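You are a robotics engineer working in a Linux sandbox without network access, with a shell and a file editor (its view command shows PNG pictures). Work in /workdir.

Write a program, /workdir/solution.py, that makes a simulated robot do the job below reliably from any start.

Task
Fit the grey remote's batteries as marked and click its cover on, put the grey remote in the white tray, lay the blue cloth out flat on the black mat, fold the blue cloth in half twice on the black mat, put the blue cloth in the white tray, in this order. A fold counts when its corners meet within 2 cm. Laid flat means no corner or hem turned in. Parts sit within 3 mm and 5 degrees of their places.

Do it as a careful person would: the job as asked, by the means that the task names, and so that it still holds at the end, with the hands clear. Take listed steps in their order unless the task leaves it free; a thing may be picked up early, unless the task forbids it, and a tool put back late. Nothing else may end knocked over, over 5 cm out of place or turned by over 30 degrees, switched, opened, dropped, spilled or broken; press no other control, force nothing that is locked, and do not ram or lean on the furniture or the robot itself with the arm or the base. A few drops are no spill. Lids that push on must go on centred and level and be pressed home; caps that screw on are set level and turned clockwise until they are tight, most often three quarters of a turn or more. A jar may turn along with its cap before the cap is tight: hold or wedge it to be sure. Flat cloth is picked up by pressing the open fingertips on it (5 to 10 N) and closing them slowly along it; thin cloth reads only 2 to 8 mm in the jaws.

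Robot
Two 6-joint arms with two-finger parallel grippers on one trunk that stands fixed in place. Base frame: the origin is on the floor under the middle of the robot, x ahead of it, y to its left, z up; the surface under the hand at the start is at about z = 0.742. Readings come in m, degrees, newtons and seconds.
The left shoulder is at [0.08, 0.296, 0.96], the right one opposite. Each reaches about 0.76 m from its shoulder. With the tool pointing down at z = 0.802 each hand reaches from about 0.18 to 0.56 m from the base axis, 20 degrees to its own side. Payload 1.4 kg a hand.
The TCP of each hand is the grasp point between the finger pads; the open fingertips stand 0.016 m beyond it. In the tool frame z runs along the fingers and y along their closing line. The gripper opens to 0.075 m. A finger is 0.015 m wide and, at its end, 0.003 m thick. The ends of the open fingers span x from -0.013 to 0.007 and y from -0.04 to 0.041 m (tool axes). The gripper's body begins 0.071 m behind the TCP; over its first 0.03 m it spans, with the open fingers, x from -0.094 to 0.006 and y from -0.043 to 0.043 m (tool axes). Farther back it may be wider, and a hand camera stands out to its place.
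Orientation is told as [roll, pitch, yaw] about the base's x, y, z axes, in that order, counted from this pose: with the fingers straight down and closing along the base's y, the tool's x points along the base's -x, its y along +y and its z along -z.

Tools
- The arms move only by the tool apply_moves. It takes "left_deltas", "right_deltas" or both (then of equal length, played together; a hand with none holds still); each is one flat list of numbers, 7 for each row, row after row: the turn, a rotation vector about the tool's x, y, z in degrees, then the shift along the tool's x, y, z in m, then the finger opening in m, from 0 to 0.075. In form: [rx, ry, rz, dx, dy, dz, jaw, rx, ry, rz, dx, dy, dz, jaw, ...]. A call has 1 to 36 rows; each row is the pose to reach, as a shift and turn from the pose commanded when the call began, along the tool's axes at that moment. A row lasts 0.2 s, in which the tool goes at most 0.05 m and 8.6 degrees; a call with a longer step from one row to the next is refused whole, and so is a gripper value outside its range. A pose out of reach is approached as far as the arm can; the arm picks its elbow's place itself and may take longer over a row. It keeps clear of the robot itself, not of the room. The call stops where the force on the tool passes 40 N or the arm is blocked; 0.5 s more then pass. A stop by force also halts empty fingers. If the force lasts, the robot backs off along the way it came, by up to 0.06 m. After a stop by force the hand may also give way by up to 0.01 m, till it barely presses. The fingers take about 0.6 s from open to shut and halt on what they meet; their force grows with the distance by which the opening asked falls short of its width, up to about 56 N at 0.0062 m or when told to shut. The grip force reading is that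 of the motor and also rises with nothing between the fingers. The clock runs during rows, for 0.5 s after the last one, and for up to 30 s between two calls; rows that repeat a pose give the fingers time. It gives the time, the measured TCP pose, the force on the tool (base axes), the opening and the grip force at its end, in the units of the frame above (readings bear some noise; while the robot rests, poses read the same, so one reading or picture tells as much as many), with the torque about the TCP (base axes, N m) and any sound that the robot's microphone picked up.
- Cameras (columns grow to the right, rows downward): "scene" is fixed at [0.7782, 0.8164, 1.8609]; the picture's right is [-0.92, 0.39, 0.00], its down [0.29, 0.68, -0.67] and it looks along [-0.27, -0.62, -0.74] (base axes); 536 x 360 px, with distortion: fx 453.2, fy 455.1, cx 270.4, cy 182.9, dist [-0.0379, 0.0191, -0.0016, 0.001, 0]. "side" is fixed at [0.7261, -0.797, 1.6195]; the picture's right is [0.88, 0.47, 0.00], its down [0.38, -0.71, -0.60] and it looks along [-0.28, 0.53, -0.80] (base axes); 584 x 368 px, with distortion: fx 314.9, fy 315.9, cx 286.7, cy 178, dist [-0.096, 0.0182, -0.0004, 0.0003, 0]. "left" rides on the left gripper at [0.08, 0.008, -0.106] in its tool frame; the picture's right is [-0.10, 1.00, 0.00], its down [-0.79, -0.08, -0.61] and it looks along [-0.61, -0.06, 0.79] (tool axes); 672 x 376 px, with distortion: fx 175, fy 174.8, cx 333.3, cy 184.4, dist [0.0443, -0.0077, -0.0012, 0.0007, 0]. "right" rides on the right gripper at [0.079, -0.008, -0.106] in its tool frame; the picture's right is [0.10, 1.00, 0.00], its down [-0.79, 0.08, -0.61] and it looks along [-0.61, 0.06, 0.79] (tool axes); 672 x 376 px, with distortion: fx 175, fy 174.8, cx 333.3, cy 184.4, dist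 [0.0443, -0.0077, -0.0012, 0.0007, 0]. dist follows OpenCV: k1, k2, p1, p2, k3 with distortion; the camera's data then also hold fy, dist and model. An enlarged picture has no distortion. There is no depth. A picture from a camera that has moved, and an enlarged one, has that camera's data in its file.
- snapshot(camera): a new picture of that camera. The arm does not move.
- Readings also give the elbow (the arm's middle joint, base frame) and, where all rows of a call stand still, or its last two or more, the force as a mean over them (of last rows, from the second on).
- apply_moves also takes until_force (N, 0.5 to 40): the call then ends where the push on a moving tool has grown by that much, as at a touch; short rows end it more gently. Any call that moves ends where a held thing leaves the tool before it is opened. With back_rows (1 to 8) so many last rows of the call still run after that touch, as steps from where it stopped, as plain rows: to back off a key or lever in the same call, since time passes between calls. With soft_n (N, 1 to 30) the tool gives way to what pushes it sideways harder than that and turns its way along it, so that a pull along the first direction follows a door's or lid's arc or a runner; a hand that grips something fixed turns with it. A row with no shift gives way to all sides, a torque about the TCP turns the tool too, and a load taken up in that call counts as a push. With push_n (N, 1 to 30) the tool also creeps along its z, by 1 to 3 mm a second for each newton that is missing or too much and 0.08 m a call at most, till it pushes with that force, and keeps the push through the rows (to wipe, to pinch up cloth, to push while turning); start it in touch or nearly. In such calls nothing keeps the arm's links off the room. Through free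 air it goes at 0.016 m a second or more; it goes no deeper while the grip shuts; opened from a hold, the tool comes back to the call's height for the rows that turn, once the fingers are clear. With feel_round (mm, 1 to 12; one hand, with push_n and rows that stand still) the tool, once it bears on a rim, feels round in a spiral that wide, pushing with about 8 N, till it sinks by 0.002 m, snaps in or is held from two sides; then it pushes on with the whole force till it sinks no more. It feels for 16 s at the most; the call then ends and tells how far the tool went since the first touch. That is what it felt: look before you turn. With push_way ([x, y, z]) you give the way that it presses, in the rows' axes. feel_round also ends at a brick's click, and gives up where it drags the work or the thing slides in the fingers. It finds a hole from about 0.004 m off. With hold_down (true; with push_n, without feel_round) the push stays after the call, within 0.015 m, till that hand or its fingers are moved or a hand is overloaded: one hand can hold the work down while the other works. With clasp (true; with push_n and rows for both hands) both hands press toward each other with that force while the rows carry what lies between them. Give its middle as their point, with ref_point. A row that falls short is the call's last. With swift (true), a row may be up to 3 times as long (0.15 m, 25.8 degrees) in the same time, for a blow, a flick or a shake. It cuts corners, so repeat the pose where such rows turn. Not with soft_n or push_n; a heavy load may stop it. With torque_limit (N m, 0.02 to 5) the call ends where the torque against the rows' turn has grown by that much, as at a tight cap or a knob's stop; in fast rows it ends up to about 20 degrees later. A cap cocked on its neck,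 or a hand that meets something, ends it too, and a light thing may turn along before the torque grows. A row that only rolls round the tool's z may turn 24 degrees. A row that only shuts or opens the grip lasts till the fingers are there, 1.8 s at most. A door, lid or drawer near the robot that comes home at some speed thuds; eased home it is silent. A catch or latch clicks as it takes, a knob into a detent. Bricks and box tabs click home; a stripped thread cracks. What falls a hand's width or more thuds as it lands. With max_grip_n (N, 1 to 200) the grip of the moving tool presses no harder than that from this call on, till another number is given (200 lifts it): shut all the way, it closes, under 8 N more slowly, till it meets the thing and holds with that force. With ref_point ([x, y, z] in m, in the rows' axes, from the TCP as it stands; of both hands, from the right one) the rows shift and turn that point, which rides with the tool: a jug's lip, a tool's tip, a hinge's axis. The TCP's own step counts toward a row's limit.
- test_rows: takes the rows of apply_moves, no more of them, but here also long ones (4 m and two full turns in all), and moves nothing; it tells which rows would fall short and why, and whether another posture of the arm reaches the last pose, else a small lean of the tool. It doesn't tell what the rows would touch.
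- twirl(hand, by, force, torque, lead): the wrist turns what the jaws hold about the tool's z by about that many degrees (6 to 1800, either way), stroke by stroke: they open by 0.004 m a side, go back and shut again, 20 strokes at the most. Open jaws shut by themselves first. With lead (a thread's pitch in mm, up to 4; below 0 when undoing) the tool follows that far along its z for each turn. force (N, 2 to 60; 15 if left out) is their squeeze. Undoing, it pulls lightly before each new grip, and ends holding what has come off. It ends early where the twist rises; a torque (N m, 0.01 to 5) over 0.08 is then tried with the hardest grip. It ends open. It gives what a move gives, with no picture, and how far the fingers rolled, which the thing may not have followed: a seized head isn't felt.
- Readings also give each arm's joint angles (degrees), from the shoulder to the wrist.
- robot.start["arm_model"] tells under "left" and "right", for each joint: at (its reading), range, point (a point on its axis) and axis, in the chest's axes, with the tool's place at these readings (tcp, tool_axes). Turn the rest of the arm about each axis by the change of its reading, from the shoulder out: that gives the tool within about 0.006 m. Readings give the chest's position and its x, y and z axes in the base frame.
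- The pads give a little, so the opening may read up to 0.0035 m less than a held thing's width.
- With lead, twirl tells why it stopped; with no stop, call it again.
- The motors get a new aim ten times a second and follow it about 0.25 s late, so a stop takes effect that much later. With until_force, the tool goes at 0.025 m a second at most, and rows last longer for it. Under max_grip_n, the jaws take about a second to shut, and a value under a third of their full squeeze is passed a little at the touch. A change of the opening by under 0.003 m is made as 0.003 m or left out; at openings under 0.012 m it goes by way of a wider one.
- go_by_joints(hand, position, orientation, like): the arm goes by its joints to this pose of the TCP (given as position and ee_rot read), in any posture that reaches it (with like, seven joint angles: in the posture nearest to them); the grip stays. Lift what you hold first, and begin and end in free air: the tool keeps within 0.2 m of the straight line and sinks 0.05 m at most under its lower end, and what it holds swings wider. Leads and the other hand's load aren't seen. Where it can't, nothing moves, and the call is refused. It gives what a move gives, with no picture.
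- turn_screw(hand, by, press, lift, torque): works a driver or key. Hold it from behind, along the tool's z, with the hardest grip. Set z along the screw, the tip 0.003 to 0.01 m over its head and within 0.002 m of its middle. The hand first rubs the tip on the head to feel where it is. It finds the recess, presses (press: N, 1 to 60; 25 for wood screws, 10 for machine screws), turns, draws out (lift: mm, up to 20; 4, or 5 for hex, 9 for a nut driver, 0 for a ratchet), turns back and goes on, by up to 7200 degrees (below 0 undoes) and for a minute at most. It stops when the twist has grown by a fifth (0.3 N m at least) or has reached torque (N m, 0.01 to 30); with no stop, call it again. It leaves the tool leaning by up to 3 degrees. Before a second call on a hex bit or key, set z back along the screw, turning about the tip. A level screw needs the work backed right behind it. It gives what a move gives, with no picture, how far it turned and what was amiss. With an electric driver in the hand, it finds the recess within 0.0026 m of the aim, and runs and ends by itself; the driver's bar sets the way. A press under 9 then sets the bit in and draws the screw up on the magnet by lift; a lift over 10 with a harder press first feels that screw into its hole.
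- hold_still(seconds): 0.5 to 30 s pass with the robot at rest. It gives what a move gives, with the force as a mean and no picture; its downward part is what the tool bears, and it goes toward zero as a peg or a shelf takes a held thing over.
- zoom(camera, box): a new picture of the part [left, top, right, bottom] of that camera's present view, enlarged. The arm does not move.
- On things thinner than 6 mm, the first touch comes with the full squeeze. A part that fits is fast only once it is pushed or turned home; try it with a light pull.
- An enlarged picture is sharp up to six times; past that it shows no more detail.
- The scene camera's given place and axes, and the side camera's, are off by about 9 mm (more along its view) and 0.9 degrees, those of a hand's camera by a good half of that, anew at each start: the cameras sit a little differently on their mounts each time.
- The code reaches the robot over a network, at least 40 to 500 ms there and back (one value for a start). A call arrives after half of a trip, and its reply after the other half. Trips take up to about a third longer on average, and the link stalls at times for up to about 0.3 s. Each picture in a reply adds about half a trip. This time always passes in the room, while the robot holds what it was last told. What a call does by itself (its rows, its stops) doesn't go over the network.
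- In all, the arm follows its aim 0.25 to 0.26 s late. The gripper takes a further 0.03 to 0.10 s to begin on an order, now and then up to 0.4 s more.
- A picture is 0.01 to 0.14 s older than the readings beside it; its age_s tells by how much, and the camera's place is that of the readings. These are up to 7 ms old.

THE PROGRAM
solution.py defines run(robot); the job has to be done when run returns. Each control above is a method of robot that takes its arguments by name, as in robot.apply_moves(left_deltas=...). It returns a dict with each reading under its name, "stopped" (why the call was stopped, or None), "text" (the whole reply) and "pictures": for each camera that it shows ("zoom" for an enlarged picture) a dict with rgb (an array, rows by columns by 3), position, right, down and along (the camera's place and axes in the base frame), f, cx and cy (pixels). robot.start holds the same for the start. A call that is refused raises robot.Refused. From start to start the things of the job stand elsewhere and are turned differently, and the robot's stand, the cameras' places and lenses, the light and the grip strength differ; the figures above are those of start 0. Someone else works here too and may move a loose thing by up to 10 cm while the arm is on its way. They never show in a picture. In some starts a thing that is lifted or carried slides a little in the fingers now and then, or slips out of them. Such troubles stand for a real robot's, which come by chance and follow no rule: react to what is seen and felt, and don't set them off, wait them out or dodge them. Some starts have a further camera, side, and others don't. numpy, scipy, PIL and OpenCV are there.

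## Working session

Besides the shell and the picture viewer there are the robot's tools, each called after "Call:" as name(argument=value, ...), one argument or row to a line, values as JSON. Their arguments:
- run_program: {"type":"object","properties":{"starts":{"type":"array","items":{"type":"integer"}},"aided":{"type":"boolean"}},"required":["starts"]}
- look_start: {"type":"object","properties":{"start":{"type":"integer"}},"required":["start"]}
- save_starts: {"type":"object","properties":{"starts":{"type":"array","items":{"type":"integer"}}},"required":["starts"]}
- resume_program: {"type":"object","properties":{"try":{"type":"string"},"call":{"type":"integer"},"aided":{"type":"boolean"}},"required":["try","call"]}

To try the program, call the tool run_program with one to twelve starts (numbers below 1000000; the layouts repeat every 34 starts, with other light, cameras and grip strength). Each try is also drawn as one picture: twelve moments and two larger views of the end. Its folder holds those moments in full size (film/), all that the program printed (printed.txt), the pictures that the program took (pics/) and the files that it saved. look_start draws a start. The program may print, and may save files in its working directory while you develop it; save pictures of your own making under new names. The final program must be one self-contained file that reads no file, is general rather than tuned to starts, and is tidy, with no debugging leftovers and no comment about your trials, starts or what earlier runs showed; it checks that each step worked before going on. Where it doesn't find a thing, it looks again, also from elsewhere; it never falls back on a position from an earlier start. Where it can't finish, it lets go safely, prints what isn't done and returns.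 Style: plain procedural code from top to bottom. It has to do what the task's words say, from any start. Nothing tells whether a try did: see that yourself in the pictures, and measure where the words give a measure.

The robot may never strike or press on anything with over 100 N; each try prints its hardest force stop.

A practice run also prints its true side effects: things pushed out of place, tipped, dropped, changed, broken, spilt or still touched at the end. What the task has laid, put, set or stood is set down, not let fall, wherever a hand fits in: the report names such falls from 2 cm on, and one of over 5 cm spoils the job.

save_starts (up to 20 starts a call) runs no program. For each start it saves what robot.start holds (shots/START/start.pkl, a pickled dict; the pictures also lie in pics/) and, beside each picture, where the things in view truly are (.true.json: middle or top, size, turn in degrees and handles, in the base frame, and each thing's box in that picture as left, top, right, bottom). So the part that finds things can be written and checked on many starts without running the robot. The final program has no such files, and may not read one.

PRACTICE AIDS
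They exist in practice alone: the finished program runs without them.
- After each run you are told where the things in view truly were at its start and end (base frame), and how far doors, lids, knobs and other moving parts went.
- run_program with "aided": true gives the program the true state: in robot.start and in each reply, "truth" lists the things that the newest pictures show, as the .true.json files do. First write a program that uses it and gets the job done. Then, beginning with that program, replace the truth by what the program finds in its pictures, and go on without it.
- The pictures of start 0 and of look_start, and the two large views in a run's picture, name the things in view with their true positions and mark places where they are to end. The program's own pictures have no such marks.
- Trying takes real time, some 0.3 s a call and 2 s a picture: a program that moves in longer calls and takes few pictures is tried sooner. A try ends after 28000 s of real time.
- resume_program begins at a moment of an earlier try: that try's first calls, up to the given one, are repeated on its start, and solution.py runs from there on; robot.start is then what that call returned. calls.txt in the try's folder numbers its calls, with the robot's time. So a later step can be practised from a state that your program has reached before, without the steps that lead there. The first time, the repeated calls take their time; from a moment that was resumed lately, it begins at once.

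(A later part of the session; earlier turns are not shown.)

```bash
cd /workdir; cat src/30_camera.py src/40_parts.py
```

```text
# ---------------------------------------------------------------- cameras

def lens_of(picture):
    matrix = np.array([[picture["f"], 0, picture["cx"]], [0, picture.get("fy") or picture["f"], picture["cy"]], [0, 0, 1]])
    distortion = np.zeros(5) if picture.get("dist") is None else np.array(picture["dist"], float)
    return SimpleNamespace(matrix=matrix, distortion=distortion, size=np.array(picture["rgb"].shape[1::-1]))


def given_pose(picture):
    u, _, v = np.linalg.svd(np.column_stack([picture["right"], picture["down"], picture["along"]]))
    pose = shift(picture["position"])
    pose[:3, :3] = u @ v
    return pose


def mount(hand, errors=None):
    """The camera's true pose in the tool frame."""
    errors = S.errors[hand] if errors is None else errors
    return shift(errors[12:15] / 1000) @ twist(errors[15:18]) @ S.mount[hand]


def camera(name):
    """A view without a picture: where a camera now stands, and its lens."""
    pose = now(name) @ mount(name) if name in HANDS else S.fixed[name]
    return SimpleNamespace(name=name, pose=pose, lens=S.lens[name])


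def view_of(name, picture):
    if name in HANDS:
        note_joints(name, given_pose(picture) @ inv(S.mount[name]))
    view = camera(name)
    view.rgb, view.lens = picture["rgb"], lens_of(picture)
    view.arms = {hand: (S.link[hand].copy(), gap(hand)) for hand in HANDS}
    return view


def look(name):
    return view_of(name, listen(S.robot.snapshot(camera=name))["pictures"][name])


def look_closely(name, points):
    """An enlarged picture that holds the given points, as far as the camera sees them."""
    view = camera(name)
    pixels = project(view, points)
    pixels = np.clip(pixels[np.isfinite(pixels[:, 0])], 0, view.lens.size)
    if not len(pixels):
        return look(name)
    low, high = pixels.min(0), pixels.max(0)
    half = view.lens.size / 2 * np.clip(((high - low + 2) / view.lens.size).max(), 1 / 6, 1)
    if half[0] > view.lens.size[0] / 2.4:
        return look(name)
    middle = np.clip((low + high) / 2, half, view.lens.size - half)
    box = [int(round(v)) for v in (*(middle - half), *(middle + half))]
    return view_of(name, listen(S.robot.zoom(camera=name, box=box))["pictures"]["zoom"])


def pixels_of(lens, local):
    """Pixels of points given in the camera's own axes; NaN far outside its field."""
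    depth = np.where(local[..., 2] > 0.35 * np.linalg.norm(local, axis=-1), local[..., 2], np.nan)
    x, y = local[..., 0] / depth, local[..., 1] / depth
    k1, k2, p1, p2, k3 = lens.distortion
    r2 = x * x + y * y
    scale = 1 + r2 * (k1 + r2 * (k2 + r2 * k3))
    x, y = x * scale + 2 * p1 * x * y + p2 * (r2 + 2 * x * x), y * scale + p1 * (r2 + 2 * y * y) + 2 * p2 * x * y
    return np.stack([lens.matrix[0, 0] * x + lens.matrix[0, 2], lens.matrix[1, 1] * y + lens.matrix[1, 2]], -1)


def project(view, points):
    return pixels_of(view.lens, carry(inv(view.pose), points))


def rays(view, pixels):
    flat = cv2.undistortPoints(np.asarray(pixels, float).reshape(-1, 1, 2), view.lens.matrix, view.lens.distortion)[:, 0]
    return unit(np.column_stack([flat, np.ones(len(flat))]) @ view.pose[:3, :3].T)


def on_plane(view, pixels, z):
    along = rays(view, pixels)
    return place(view.pose) + along * ((z - view.pose[2, 3]) / along[:, 2:])


def sample(image, pixels):
    """Image values at pixels; NaN outside the picture."""
    pixels = np.nan_to_num(pixels, nan=-9.0)
    return map_coordinates(image, [pixels[..., 1], pixels[..., 0]], order=1, cval=np.nan, output=np.float32)


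def gripper_hulls(opening):
    """Convex pieces, in the tool frame, that enclose the fingers and the gripper's body."""
    fingers = [np.vstack([box_corners((-0.009, 0.008), (side * (opening / 2 - 0.001), side * (opening / 2 + 0.005)), [TIP + 0.001]),
                          box_corners((-0.075, 0.01), (side * (opening / 2 - 0.002), side * (opening / 2 + 0.04)), [-0.06])])
               for side in (-1, 1)]
    return fingers + [box_corners((-0.096, 0.008), (-0.05, 0.05), (-0.05, -0.2))]


def cover_up(mask, view, hull):
    """Mark the pixels that a convex body hides."""
    mixed = hull[:, None, None] + (hull[None, :, None] - hull[:, None, None]) * np.linspace(0, 0.5, 7)[:, None]
    pixels = project(view, mixed.reshape(-1, 3))
    pixels = pixels[np.isfinite(pixels[:, 0])]
    if len(pixels) > 2:
        cv2.fillConvexPoly(mask, cv2.convexHull(np.round(pixels).astype(np.int32)), 1)


def hidden_by_robot(view):
    """Mask of the pixels that the grippers, the arms and their platform may hide."""
    mask = np.zeros(view.rgb.shape[:2], np.uint8)
    for hand, (q, opening) in view.arms.items():
        pose = true_pose(hand, q)
        hulls = [carry(pose, hull) for hull in gripper_hulls(opening)]
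        if hand != view.name:
            ball = box_corners(*[(-0.035, 0.035)] * 3)
            joints = chain(hand, q)[1]
            hulls += [np.vstack([ball + a, ball + b]) for a, b in zip(joints[:4], joints[1:5])]
            hulls.append(carry(pose, box_corners((0, 0.1), (-0.02, 0.02), (-0.09, -0.14))))
        else:
            hulls += [carry(footing(hand, S.errors[hand]), box_corners((0.05, 0.167), (y, y + 0.11), PLATFORM[:, 2]))
                      for y in np.arange(-0.44, 0.4, 0.11)]
        for hull in hulls:
            cover_up(mask, view, hull)
    return mask > 0


def shades(view, blur=0.8):
    """Brightness and colour shares of a picture, NaN where the robot hides the room."""
    rgb = cv2.GaussianBlur(view.rgb.astype(np.float32), (0, 0), blur) / S.tint[view.name] + 2
    rgb[hidden_by_robot(view)] = np.nan
    red, green, blue = np.moveaxis(rgb / rgb.sum(2, keepdims=True), 2, 0)
    greenness = green - (red + blue) / 2
    return SimpleNamespace(light=rgb.mean(2), green=greenness, blue=blue - red - 0.35 * greenness, red=red - green,
                           pale=rgb.min(2) / np.nanpercentile(rgb[::4, ::4, 1], 80))


def outline(size_x, size_y, count, margin=0.03):
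    """Points along the edges of a centred rectangle, and the outward direction at each."""
    along = np.linspace(margin - 0.5, 0.5 - margin, count)
    points, outward = [], []
    for direction in (X, Y, -X, -Y):
        points.append((direction / 2 + np.outer(along, np.cross(Z, direction))) * [size_x, size_y, 0])
        outward.append(np.tile(direction, (count, 1)))
    return np.vstack(points), np.vstack(outward)


def find_edges(image, middle, normal, reach, or_falls=False):
    """Where the image rises most steeply along each normal, within `reach` pixels, and by how much."""
    offsets = np.arange(-reach - 2, reach + 2.1, 0.5)
    profile = sample(image, middle[:, None] + offsets[:, None] * normal[:, None])
    slope = np.nan_to_num(profile[:, 4:] - profile[:, :-4])
    slope = np.abs(slope) if or_falls else slope
    best = slope.argmax(1)
    near = np.abs(np.arange(slope.shape[1]) - best[:, None]) < 5
    weight = np.clip(slope - 0.6 * slope.max(1, keepdims=True), 0, None) * near
    offset = (weight * offsets[2:-2]).sum(1) / (weight.sum(1) + 1e-9)
    usable = (best > 0) & (best < slope.shape[1] - 1) & np.isfinite(profile).all(1)
    return middle + offset[:, None] * normal, np.where(usable, slope.max(1), 0)


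def edge_misses(view, pose, points, found, normal):
    return np.nan_to_num(((project(view, carry(pose, points)) - found) * normal).sum(1))


# ---------------------------------------------------------------- calibration on the mat

ERROR_MEAN = np.r_[0, 0, 0.2, -1, 0, 0, -4, 0, -0.5, 0, -0.85, 0, np.zeros(6)]
ERROR_SPREAD = np.r_[0.4, 0.4, 0.4, 2.2, 2.2, 2.2, 20, 20, 4, 0.3, 0.4, 1, 4, 4, 4, 0.3, 0.3, 0.3]
MAT_EDGE, MAT_OUT = outline(MAT_SIZE, MAT_SIZE, 60)
MAT_EDGE[:, 2] = TABLE_Z - MAT_Z  # the outline that shows is the mat's foot


def mat_contrast(view, green, pose, band=0.014):
    """How well a mat at `pose` shows as a colourless square within the green top."""
    outer = sample(green, project(view, carry(pose, MAT_EDGE + band * MAT_OUT)))
    inner = sample(green, project(view, carry(pose, MAT_EDGE - band * MAT_OUT)))
    return np.nansum(np.clip(outer, 0, 0.07) - np.clip(inner, 0, 0.07))


def mat_edges(view, seen, pose, reach):
    image = seen.green if reach > 4 else np.log(seen.light)
    middle = project(view, carry(pose, MAT_EDGE))
    along = unit(project(view, carry(pose, MAT_EDGE + 0.001 * np.cross(Z, MAT_OUT))) - middle)
    normal = along[:, ::-1] * [-1, 1]
    found, strength = find_edges(image, middle, normal, reach)
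    good = (strength > 0) & (sample(seen.green, found + 3 * normal) > 0.045) & (np.abs(sample(seen.green, found - 3 * normal)) < 0.035)
    return MAT_EDGE[good], found[good], normal[good]


def learn_tint(view):
    """The mat is grey, so its colour in a picture is the camera's colour cast."""
    pixels = project(view, carry(S.mat, MAT_EDGE * 0.9))
    colour = np.array([np.nanmedian(sample(view.rgb[..., k], pixels)) for k in range(3)], np.float32)
    S.tint[view.name] = colour / colour.mean()


def pose_from_mat(view, reaches=(10, 5, 2.5, 2.5)):
    """The camera pose at which the mat's edges fit the picture, and how firmly they fix it; None if they don't."""
    seen, step = shades(view), np.zeros(6)
    trial = SimpleNamespace(lens=view.lens, pose=view.pose)

    def misses(step):
        trial.pose = view.pose @ nudge(step)
        return np.r_[edge_misses(trial, S.mat, *edges), step / [50, 50, 50, 10, 10, 10]]

    for reach in reaches:
        trial.pose = view.pose @ nudge(step)
        edges = mat_edges(trial, seen, S.mat, reach)
        if len(edges[0]) < 50:
            return None
        fit = least_squares(misses, step, loss="cauchy", f_scale=reach / 8)
        step = fit.x
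    if np.median(np.abs(fit.fun)) > 0.3:
        return None
    spread = np.linalg.inv(fit.jac.T @ fit.jac) * 0.3 ** 2 + np.diag([0.3, 0.3, 0.3, 0.06, 0.06, 0.06]) ** 2
    return view.pose @ nudge(step), np.linalg.cholesky(np.linalg.inv(spread)).T


def find_mat(views):
    """Search the table for the mat in the fixed cameras' pictures, then correct their poses by it."""
    cell = 0.005
    xs, ys = np.arange(0, 1.0, cell), np.arange(-0.7, 0.7, cell)
    grid = np.stack([*np.meshgrid(xs, ys), np.full((len(ys), len(xs)), MAT_Z)], -1)
    green = sum(np.nan_to_num(np.clip(sample(shades(view).green, project(view, grid)), 0, 0.07) - 0.035) for view in views)
    best = (-np.inf, None)
    for yaw in range(-45, 45, 3):
        kernel = np.zeros((131, 131), np.float32)
        for size, value in ((MAT_SIZE + 0.05, 1), (MAT_SIZE, -1), (MAT_SIZE - 0.05, -0.15)):
            corners = cv2.boxPoints(((65, 65), (size / cell, size / cell), yaw))
            cv2.fillConvexPoly(kernel, np.round(corners).astype(np.int32), value)
        _, score, _, (i, j) = cv2.minMaxLoc(cv2.filter2D(green, -1, kernel, borderType=cv2.BORDER_CONSTANT))
        if score > best[0]:
            best = (score, shift(xs[i], ys[j], MAT_Z) @ turn(2, yaw))
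    S.mat = best[1]
    for reach in (10, 5):
        edges = [(view, mat_edges(view, shades(view), S.mat, reach)) for view in views]
        fit = least_squares(lambda v: np.concatenate([v / 99] + [edge_misses(view, S.mat @ nudge([*v[:2], 0, 0, 0, v[2]]), *found)
                                                               for view, found in edges]), np.zeros(3), loss="soft_l1", f_scale=3)
        S.mat = S.mat @ nudge([*fit.x[:2], 0, 0, 0, fit.x[2]])
    fits = {view.name: pose_from_mat(view) for view in views}
    for view in views:
        learn_tint(view)
    S.fixed.update({name: fit[0] for name, fit in fits.items() if fit})
    return any(fits.values())


def park(hand, jaw=None):
    travel(hand, tool([0.27, 0.42 * SIDE[hand], 1.0], 10 * SIDE[hand], 10), jaw)


def calibration_poses(hand):
    """Poses of very unlike attitudes, each placed so that the hand's camera sees much of the mat."""
    side, edge = SIDE[hand], carry(S.mat, MAT_EDGE[::4])
    towards = heading(place(S.mat) - SHOULDER[hand])
    spots = box_corners(np.arange(0.3, 0.56, 0.06), side * np.arange(-0.12, 0.25, 0.06), (0.89, 0.94, 1.0))

    def edges_in_view(pose):
        trial = SimpleNamespace(lens=S.lens[hand], pose=pose @ mount(hand))
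        pixels = project(trial, edge) / trial.lens.size
        inside = (np.abs(pixels - 0.5) < 0.47).all(1) & ((pixels[:, 1] < 0.42) | (np.abs(pixels[:, 0] - 0.5) > 0.24))
        return np.sqrt(inside.reshape(4, -1).sum(1)).sum()

    for twisted, lean, sideways in ((0, 10, 0), (-45, 20, 15), (-90, -15, -15), (-40, -25, 0),
                                    (0, -20, -25), (45, -15, 20), (90, 0, -10), (20, 25, 0)):
        attitude = turn(2, towards + side * twisted) @ turn(0, side * sideways) @ tool([0, 0, 0], 0, lean)
        poses = [pose for pose in (shift(spot) @ attitude for spot in spots) if room(hand, pose) > 6]
        if poses:
            yield max(poses, key=edges_in_view)


def calibrate(hand):
    """Fit the arm's joint offsets and its mount and camera errors to several views of the mat."""
    sightings = []

    def misses(errors):
        parts = [(errors - ERROR_MEAN) / ERROR_SPREAD]
        for q, pose, weight in sightings:
            off = inv(pose) @ true_pose(hand, q, errors) @ mount(hand, errors)
            parts.append(weight @ np.r_[place(off) * 1000, twist_of(off)])
        return np.concatenate(parts)

    for pose in calibration_poses(hand):
        travel(hand, pose, pause=3)
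        view = look(hand)
        if not sightings:
            green, q, start = shades(view, 2).green, S.link[hand], view.pose
            guesses = [true_pose(hand, q + np.r_[0, 0, 0, offset]) @ mount(hand) for offset in box_corners(*[range(-6, 7, 2)] * 3)]
            view.pose = max(guesses, key=lambda guess: mat_contrast(SimpleNamespace(lens=view.lens, pose=guess), green, S.mat))
        fit = pose_from_mat(view)
        if fit:
            view.pose = fit[0]
            learn_tint(view)
            sightings.append((S.link[hand].copy(), *fit))
            S.errors[hand] = least_squares(misses, S.errors[hand], loss="soft_l1", f_scale=2, x_scale=ERROR_SPREAD, max_nfev=12).x
    DBG('calib', hand, len(sightings), np.round(S.errors[hand], 2), np.round(np.abs(misses(S.errors[hand])[18:]).reshape(-1, 6).max(1), 1))
    if len(sightings) < 3:
        raise Failed(f"the {hand} camera could not be calibrated on the mat")


def get_bearings():
    for hand in HANDS:
        resync(hand)
    follow({hand: swing(hand, tool([0.27, 0.42 * SIDE[hand], 1.0], 10 * SIDE[hand], 10)) for hand in HANDS}, pause=2)
    if not find_mat([look(name) for name in S.fixed]):
        raise Failed("the black mat was not found")
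    for hand in ("right", "left"):
        calibrate(hand)
        park(hand)


# ---------------------------------------------------------------- fitting the rigid things to pictures

def shades_of(view):
    if not hasattr(view, "shades"):
        view.shades = shades(view)
    return view.shades


def block(xs, ys, zs, rounding=0, any_ground=False):
    """A box or a level rectangle, given in mm, that is paler than the ground around it unless any ground will do."""
    corners = box_corners(xs, ys, zs)
    if rounding:
        outward = np.sign(corners - corners.mean(0))[:, None]
        bulge = unit(box_corners(*[(0, 0.4, 1)] * 3)[1:])
        corners = (corners[:, None] + rounding * outward * (bulge - 1)).reshape(-1, 3)
    corners = corners / 1000

    def outline_from(eye):
        flat = (corners[:, :2] - eye[:2]) / (eye[2] - corners[:, 2:])
        return corners[cv2.convexHull(flat.astype(np.float32), returnPoints=False)[:, 0]]

    return SimpleNamespace(shade="pale", outline=outline_from, any_ground=any_ground)


def red_sleeve(eye):
    """The outline of a battery's red part, as seen from a point given in the battery's own axes."""
    half = np.arccos(min(RADIUS / np.hypot(*eye[1:]), 1))
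    front = np.arctan2(eye[2], eye[1]) + np.linspace(-half, half, 15)
    back = front[-1] + np.linspace(0, 2 * np.pi - 2 * half, 15) if eye[0] < SLEEVE[0] else front[::-1]
    return np.array([(x, RADIUS * np.cos(a), RADIUS * np.sin(a)) for x, arc in zip(SLEEVE, (back, front)) for a in arc])


def cap_shows(view, pose):
    """How plainly the sides of a battery's silver cap stand out where they should be, from 0 to 1."""
    eye = carry(inv(pose), place(view.pose))
    side = unit(np.cross(X, eye))
    seen, steps = shades_of(view), []
    for out in (side, -side):
        inner, outer = (project(view, carry(pose, np.outer(np.linspace(0.013, 0.022, 10), X) + out * (RADIUS + k))) for k in (-0.0018, 0.0012))
        steps.append(np.linalg.norm([weight * (sample(image, inner) - sample(image, outer))
                                     for image, weight in ((np.log(seen.light), 2), (seen.green, 18), (seen.blue, 12))], axis=0))
    return np.minimum(np.nan_to_num(steps, nan=0.3), 1).mean()


def silhouette(view, pose, piece, spacing=5):
    """Points of a piece along its outline in a picture, their pixels and the inward normals."""
    corners = piece.outline(carry(inv(pose), place(view.pose)))
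    corners = np.vstack([corners, corners[:1]])
    pixels = project(view, carry(pose, corners))
    if not np.isfinite(pixels).all():
        return np.zeros((0, 3)), np.zeros((0, 2)), np.zeros((0, 2))
    sides = np.diff(pixels, axis=0)
    length = np.r_[0, np.cumsum(np.linalg.norm(sides, axis=1))]
    stations = np.arange(spacing / 2, length[-1], spacing)
    points = np.column_stack([np.interp(stations, length, corners[:, k]) for k in range(3)])
    inward = np.sign(cv2.contourArea(pixels.astype(np.float32), True)) * np.array([-1, 1])
    return points, project(view, carry(pose, points)), unit(sides)[np.searchsorted(length, stations) - 1][:, ::-1] * inward


def piece_edges(view, pose, pieces, reach):
    """The edges found in a picture within `reach` metres of the pieces' outlines, and how many were looked for."""
    scale = view.lens.matrix[0, 0] / carry(inv(view.pose), place(pose))[2]
    rows, sought = [], 0
    for piece in pieces:
        points, middle, normal = silhouette(view, pose, piece)
        image = getattr(shades_of(view), piece.shade)
        found, strength = find_edges(image, middle, normal, np.clip(np.round(reach * scale), 2, 40), piece.any_ground)
        rows.append(np.column_stack([points, found, normal, np.minimum(strength / 0.1, 1) / scale * 1000])[strength > 0.025])
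        sought += np.isfinite(sample(image, middle)).sum()
    rows = np.vstack(rows)
    return (rows[:, :3], rows[:, 3:5], rows[:, 5:7]), rows[:, 7], sought


def line_up(views, pieces, pose, reach, yaws=(0,)):
    """The pose, shifted by up to `reach` over the table and turned by one of the yaws, at which most edges show."""
    steps = np.arange(-reach, reach + 1e-6, reach / 7)
    offsets, best = box_corners(steps, steps, [0]), (-np.inf, pose)
    for yaw in yaws:
        trial, score = pose @ turn(2, yaw), -np.linalg.norm(offsets, axis=1) / reach
        for view in views:
            across = 0.12 * reach * view.lens.matrix[0, 0] / carry(inv(view.pose), place(pose))[2]
            for piece in pieces:
                points, _, normal = silhouette(view, trial, piece, 8)
                pixels, image = project(view, carry(trial, points + offsets[:, None])), getattr(shades_of(view), piece.shade)
                step = sample(image, pixels + across * normal) - sample(image, pixels - across * normal)
                score = score + np.nansum(np.clip((np.abs(step) if piece.any_ground else step) / 0.08, -0.3, 1), axis=1)
        if score.max() > best[0]:
            best = (score.max(), trial @ shift(offsets[score.argmax()]))
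    return best[1]


def fit_pose(views, pieces, pose, spread, reaches=(0.003, 0.0015, 0.001, 0.0006)):
    """Refine a thing's pose on its edges. spread: how far it may be off, in mm and degrees along its own axes.

    Returns the pose and the share of the edges in view that agree with it."""
    step, spread = np.zeros(6), np.asarray(spread, float)

    def misses(step, reach):
        trial = pose @ nudge(step * spread)
        off = np.concatenate([edge_misses(view, trial, *edges) * weight for view, (edges, weight, _) in zip(views, sightings)])
        soft = 250 * reach
        return np.r_[np.sign(off) * np.sqrt(np.log1p((off / soft) ** 2)), step]

    for reach in reaches:
        sightings = [piece_edges(view, pose @ nudge(step * spread), pieces, reach) for view in views]
        fit = least_squares(misses, step, args=(reach,), max_nfev=15)
        step = fit.x
    return pose @ nudge(step * spread), (np.abs(fit.fun[:-6]) < 0.9).sum() / max(sum(s[2] for s in sightings), 30)


# The remote and the cover have their origin under their middle, a battery in its middle with x toward plus.
BAY = 0.043  # the middle of the bay, along the remote
SLOT = 0.009  # each slot's distance from the remote's middle line
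RADIUS, SLEEVE = 0.00715, (-0.025, 0.0105)  # a battery's radius, and where its red part begins and ends
SEAT = 0.0127  # the height of a fitted battery's axis
LID = shift(BAY, 0, 0.0106)  # the fitted cover's place
LABEL = block((-58.7, -8.7), (-11, 11), [22])
ENDS = ((-83.6, 12.2), (74.3, 86))  # the rounded body before and behind the bay
REMOTE = [LABEL, *(block(xs, (-24, 24), (0, 22), 5.3, any_ground=True) for xs in ENDS)]
OPEN_REMOTE = [LABEL, *(block(xs, (-24, 24), (0, 22), 5.3) for xs in ENDS),
               block((12.5, 16.8), (-16.5, 16.5), [17.3]), block((69.2, 73.5), (-16.5, 16.5), [17.3]),
               block((17, 69), (-1.35, 1.35), [12]), block((12, 74), (17, 23.5), [10.7]), block((12, 74), (-17, -23.5), [10.7])]
COVER = [block((-30.1, 30.1), (-23.6, 23.6), [11.4])]
BATTERY = [SimpleNamespace(shade="red", outline=red_sleeve, any_ground=False)]
TRAY = [block((-155, 155), (-105, 105), (0, 25))]


# ---------------------------------------------------------------- finding the things on the table

CELL = 0.002
TABLE = np.stack([*np.meshgrid(np.arange(0.12, 0.8, CELL), np.arange(-0.74, 0.7, CELL))], -1)


def overhead(views, z):
    """Maps of the table as from above, at the height z: where it looks grey, red, white or black. 0 where unknown."""
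    grid = np.dstack([TABLE, np.full(TABLE.shape[:2], z)])
    layers = []
    for view in views:
        seen, pixels = shades_of(view), project(view, grid)
        light, green, blue, red = (sample(getattr(seen, name), pixels) for name in ("light", "green", "blue", "red"))
        if (green > 0.05).sum() < 500:
            continue
        light /= np.median(light[green > 0.05])
        grey = np.minimum((0.045 - np.abs(green)) / 0.015, np.minimum((0.075 + blue) / 0.02, (light - 0.72) / 0.12))
        kinds = np.clip([grey, (red - 0.22) / 0.08, np.log(light) / 0.4 - 0.8, np.minimum((0.85 - light) / 0.1, (0.2 - red) / 0.05)], -1, 1)
        weight = (np.nan_to_num(blue, nan=1) < 0.075) * (2 if view.name in HANDS else 1)
        layers.append((np.nan_to_num(kinds) * weight, weight))
    return (sum(kinds for kinds, _ in layers) / (sum(weight for _, weight in layers) + 0.2)).astype(np.float32)


def stencil(boxes, yaw):
    """A kernel that adds up the means over boxes, each given as (x0, x1, half width, weight) in metres."""
    reach = max(np.hypot(max(-x0, x1), half) for x0, x1, half, _ in boxes) // CELL + 1
    steps = np.arange(-reach, reach + 1) * CELL
    x, y = np.moveaxis(np.stack(np.meshgrid(steps, steps), -1) @ turn(2, yaw)[:2, :2], 2, 0)
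    masks = [np.clip(np.minimum(np.minimum(x - x0, x1 - x), half - np.abs(y)) / CELL + 0.5, 0, 1) for x0, x1, half, _ in boxes]
    return sum(mask / mask.sum() * box[3] for mask, box in zip(masks, boxes)).astype(np.float32)


def best_match(parts, yaws, allowed, z):
    """The pose and score of the best fit of (map, boxes) pairs among the allowed cells."""
    rows, columns = np.nonzero(allowed)
    window = np.s_[max(rows.min() - 110, 0):rows.max() + 110, max(columns.min() - 110, 0):columns.max() + 110]
    best = (None, -np.inf)
    for yaw in yaws:
        scores = sum(cv2.filter2D(image[window], -1, stencil(boxes, yaw), borderType=cv2.BORDER_CONSTANT) for image, boxes in parts)
        _, score, _, (i, j) = cv2.minMaxLoc(scores, allowed[window].astype(np.uint8))
        if score > best[1]:
            best = (shift(*TABLE[window][j, i], z) @ turn(2, yaw), score)
    return best


def within(pose, half_x, half_y):
    """The table's cells inside a rectangle about a pose."""
    return (np.abs((TABLE - pose[:2, 3]) @ turn(2, yaw_of(pose))[:2, :2]) < [half_x, half_y]).all(2)


def disc(diameter):
    return cv2.getStructuringElement(cv2.MORPH_ELLIPSE, (round(diameter / CELL) | 1,) * 2)


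def spot_remote(views, allowed):
    """On the table the remote shows by its grey body, in the tray only by its label as a small white patch."""
    grey, red, white, _ = overhead(views, TABLE_Z + 0.02)
    label, body = (-0.0587, -0.0087, 0.011), (-0.075, 0.075, 0.021)
    small, large = (cv2.morphologyEx(cv2.blur(white, (3, 3)), cv2.MORPH_OPEN, disc(size)) for size in (0.014, 0.032))
    on_table = [(np.maximum(grey, red), [(-0.085, 0.085, 0.024, 1.6), (-0.093, 0.093, 0.033, -1.4)]), (white, [(*label, 0.6), (*body, -0.6)])]
    in_tray = [(small - large, [(*label, 1.0)]), (white, [(*body, -0.3), (*label, 0.1)]), (grey, [(*body, 0.4)])]
    tray = cv2.dilate(cv2.morphologyEx(grey, cv2.MORPH_OPEN, disc(0.08)), disc(0.03)) > 0
    matches = [best_match(parts, range(0, 360, 5), cells, TABLE_Z)
               for parts, cells in ((on_table, allowed & ~tray), (in_tray, allowed & tray)) if cells.any()]
    return max(matches, key=lambda match: match[1])


def spot_cover(views, allowed, remote):
    body = within(remote, 0.088, 0.027) & ~within(remote @ LID, 0.031, 0.03)
    grey = np.where(body, -1, overhead(views, TABLE_Z + 0.011)[0]).astype(np.float32)
    return best_match([(grey, [(-0.0305, 0.0305, 0.024, 1.4), (-0.039, 0.039, 0.032, -1.2)])], range(0, 180, 5), allowed, TABLE_Z)


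def spot_battery(views, allowed, fitted):
    grey, red, _, _ = overhead(views, TABLE_Z + 0.009)
    for pose in fitted:
        red[within(pose, 0.033, 0.013)] = -1
    parts = [(red, [(-0.025, 0.0105, 0.007, 0.85), (-0.031, 0.017, 0.012, -0.7)]), (grey, [(0.011, 0.024, 0.006, 0.04)])]
    return best_match(parts, range(0, 360, 10), allowed, TABLE_Z + 0.007)


def spot_tray(views, allowed):
    grey = overhead(views, TABLE_Z + 0.012)[0]
    return best_match([(grey, [(-0.155, 0.155, 0.105, 2.0), (-0.175, 0.175, 0.125, -1.8)])], range(0, 180, 4), allowed, TABLE_Z)


def printed_marks():
    """The drawing on a slot's floor, at 5 pixels a mm about the slot's middle, with its plus end on the right."""
    ink = np.zeros((61, 241), np.float32)
    for x0, x1, y0, y1 in ((-21.8, 18.7, -4.7, -4.7), (-21.8, 18.7, 4.7, 4.7), (-21.8, -21.8, -4.7, 4.7), (18.7, 18.7, -4.7, 4.7),
                           (19, 21.4, -1.4, 1.4), (10.2, 15, 1, 1.6), (12.3, 12.9, -0.6, 3.2), (-18.7, -13, -0.2, 0.4)):
        ink[round(28.5 + 5 * y0):round(32.5 + 5 * y1), round(118.5 + 5 * x0):round(122.5 + 5 * x1)] = 1
    return cv2.GaussianBlur(ink, (0, 0), 1.5)


def read_marks(view, remote, slot):
    """How much better the slot's drawing fits with plus toward the remote's +x than the other way round."""
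    x, y = np.meshgrid(np.arange(-128, 129) / 5000, np.arange(-38, 39) / 5000)
    floor = carry(remote, np.dstack([BAY + x, slot * SLOT + y, np.full(x.shape, 0.0055)]))
    light = np.log(np.nan_to_num(sample(shades_of(view).light, project(view, floor)), nan=1))
    light = np.uint8(np.clip(128 + 80 * (light - np.median(light)), 0, 255))
    ink = np.minimum(np.abs(light - cv2.medianBlur(light, 31).astype(np.float32)), 20)
    inner = np.s_[14:-14, :]
    scores = [cv2.matchTemplate(ink[inner], np.ascontiguousarray(marks[inner]), cv2.TM_CCOEFF_NORMED).max()
              for marks in (printed_marks(), printed_marks()[::-1, ::-1])]
    return scores[0] - scores[1]
```

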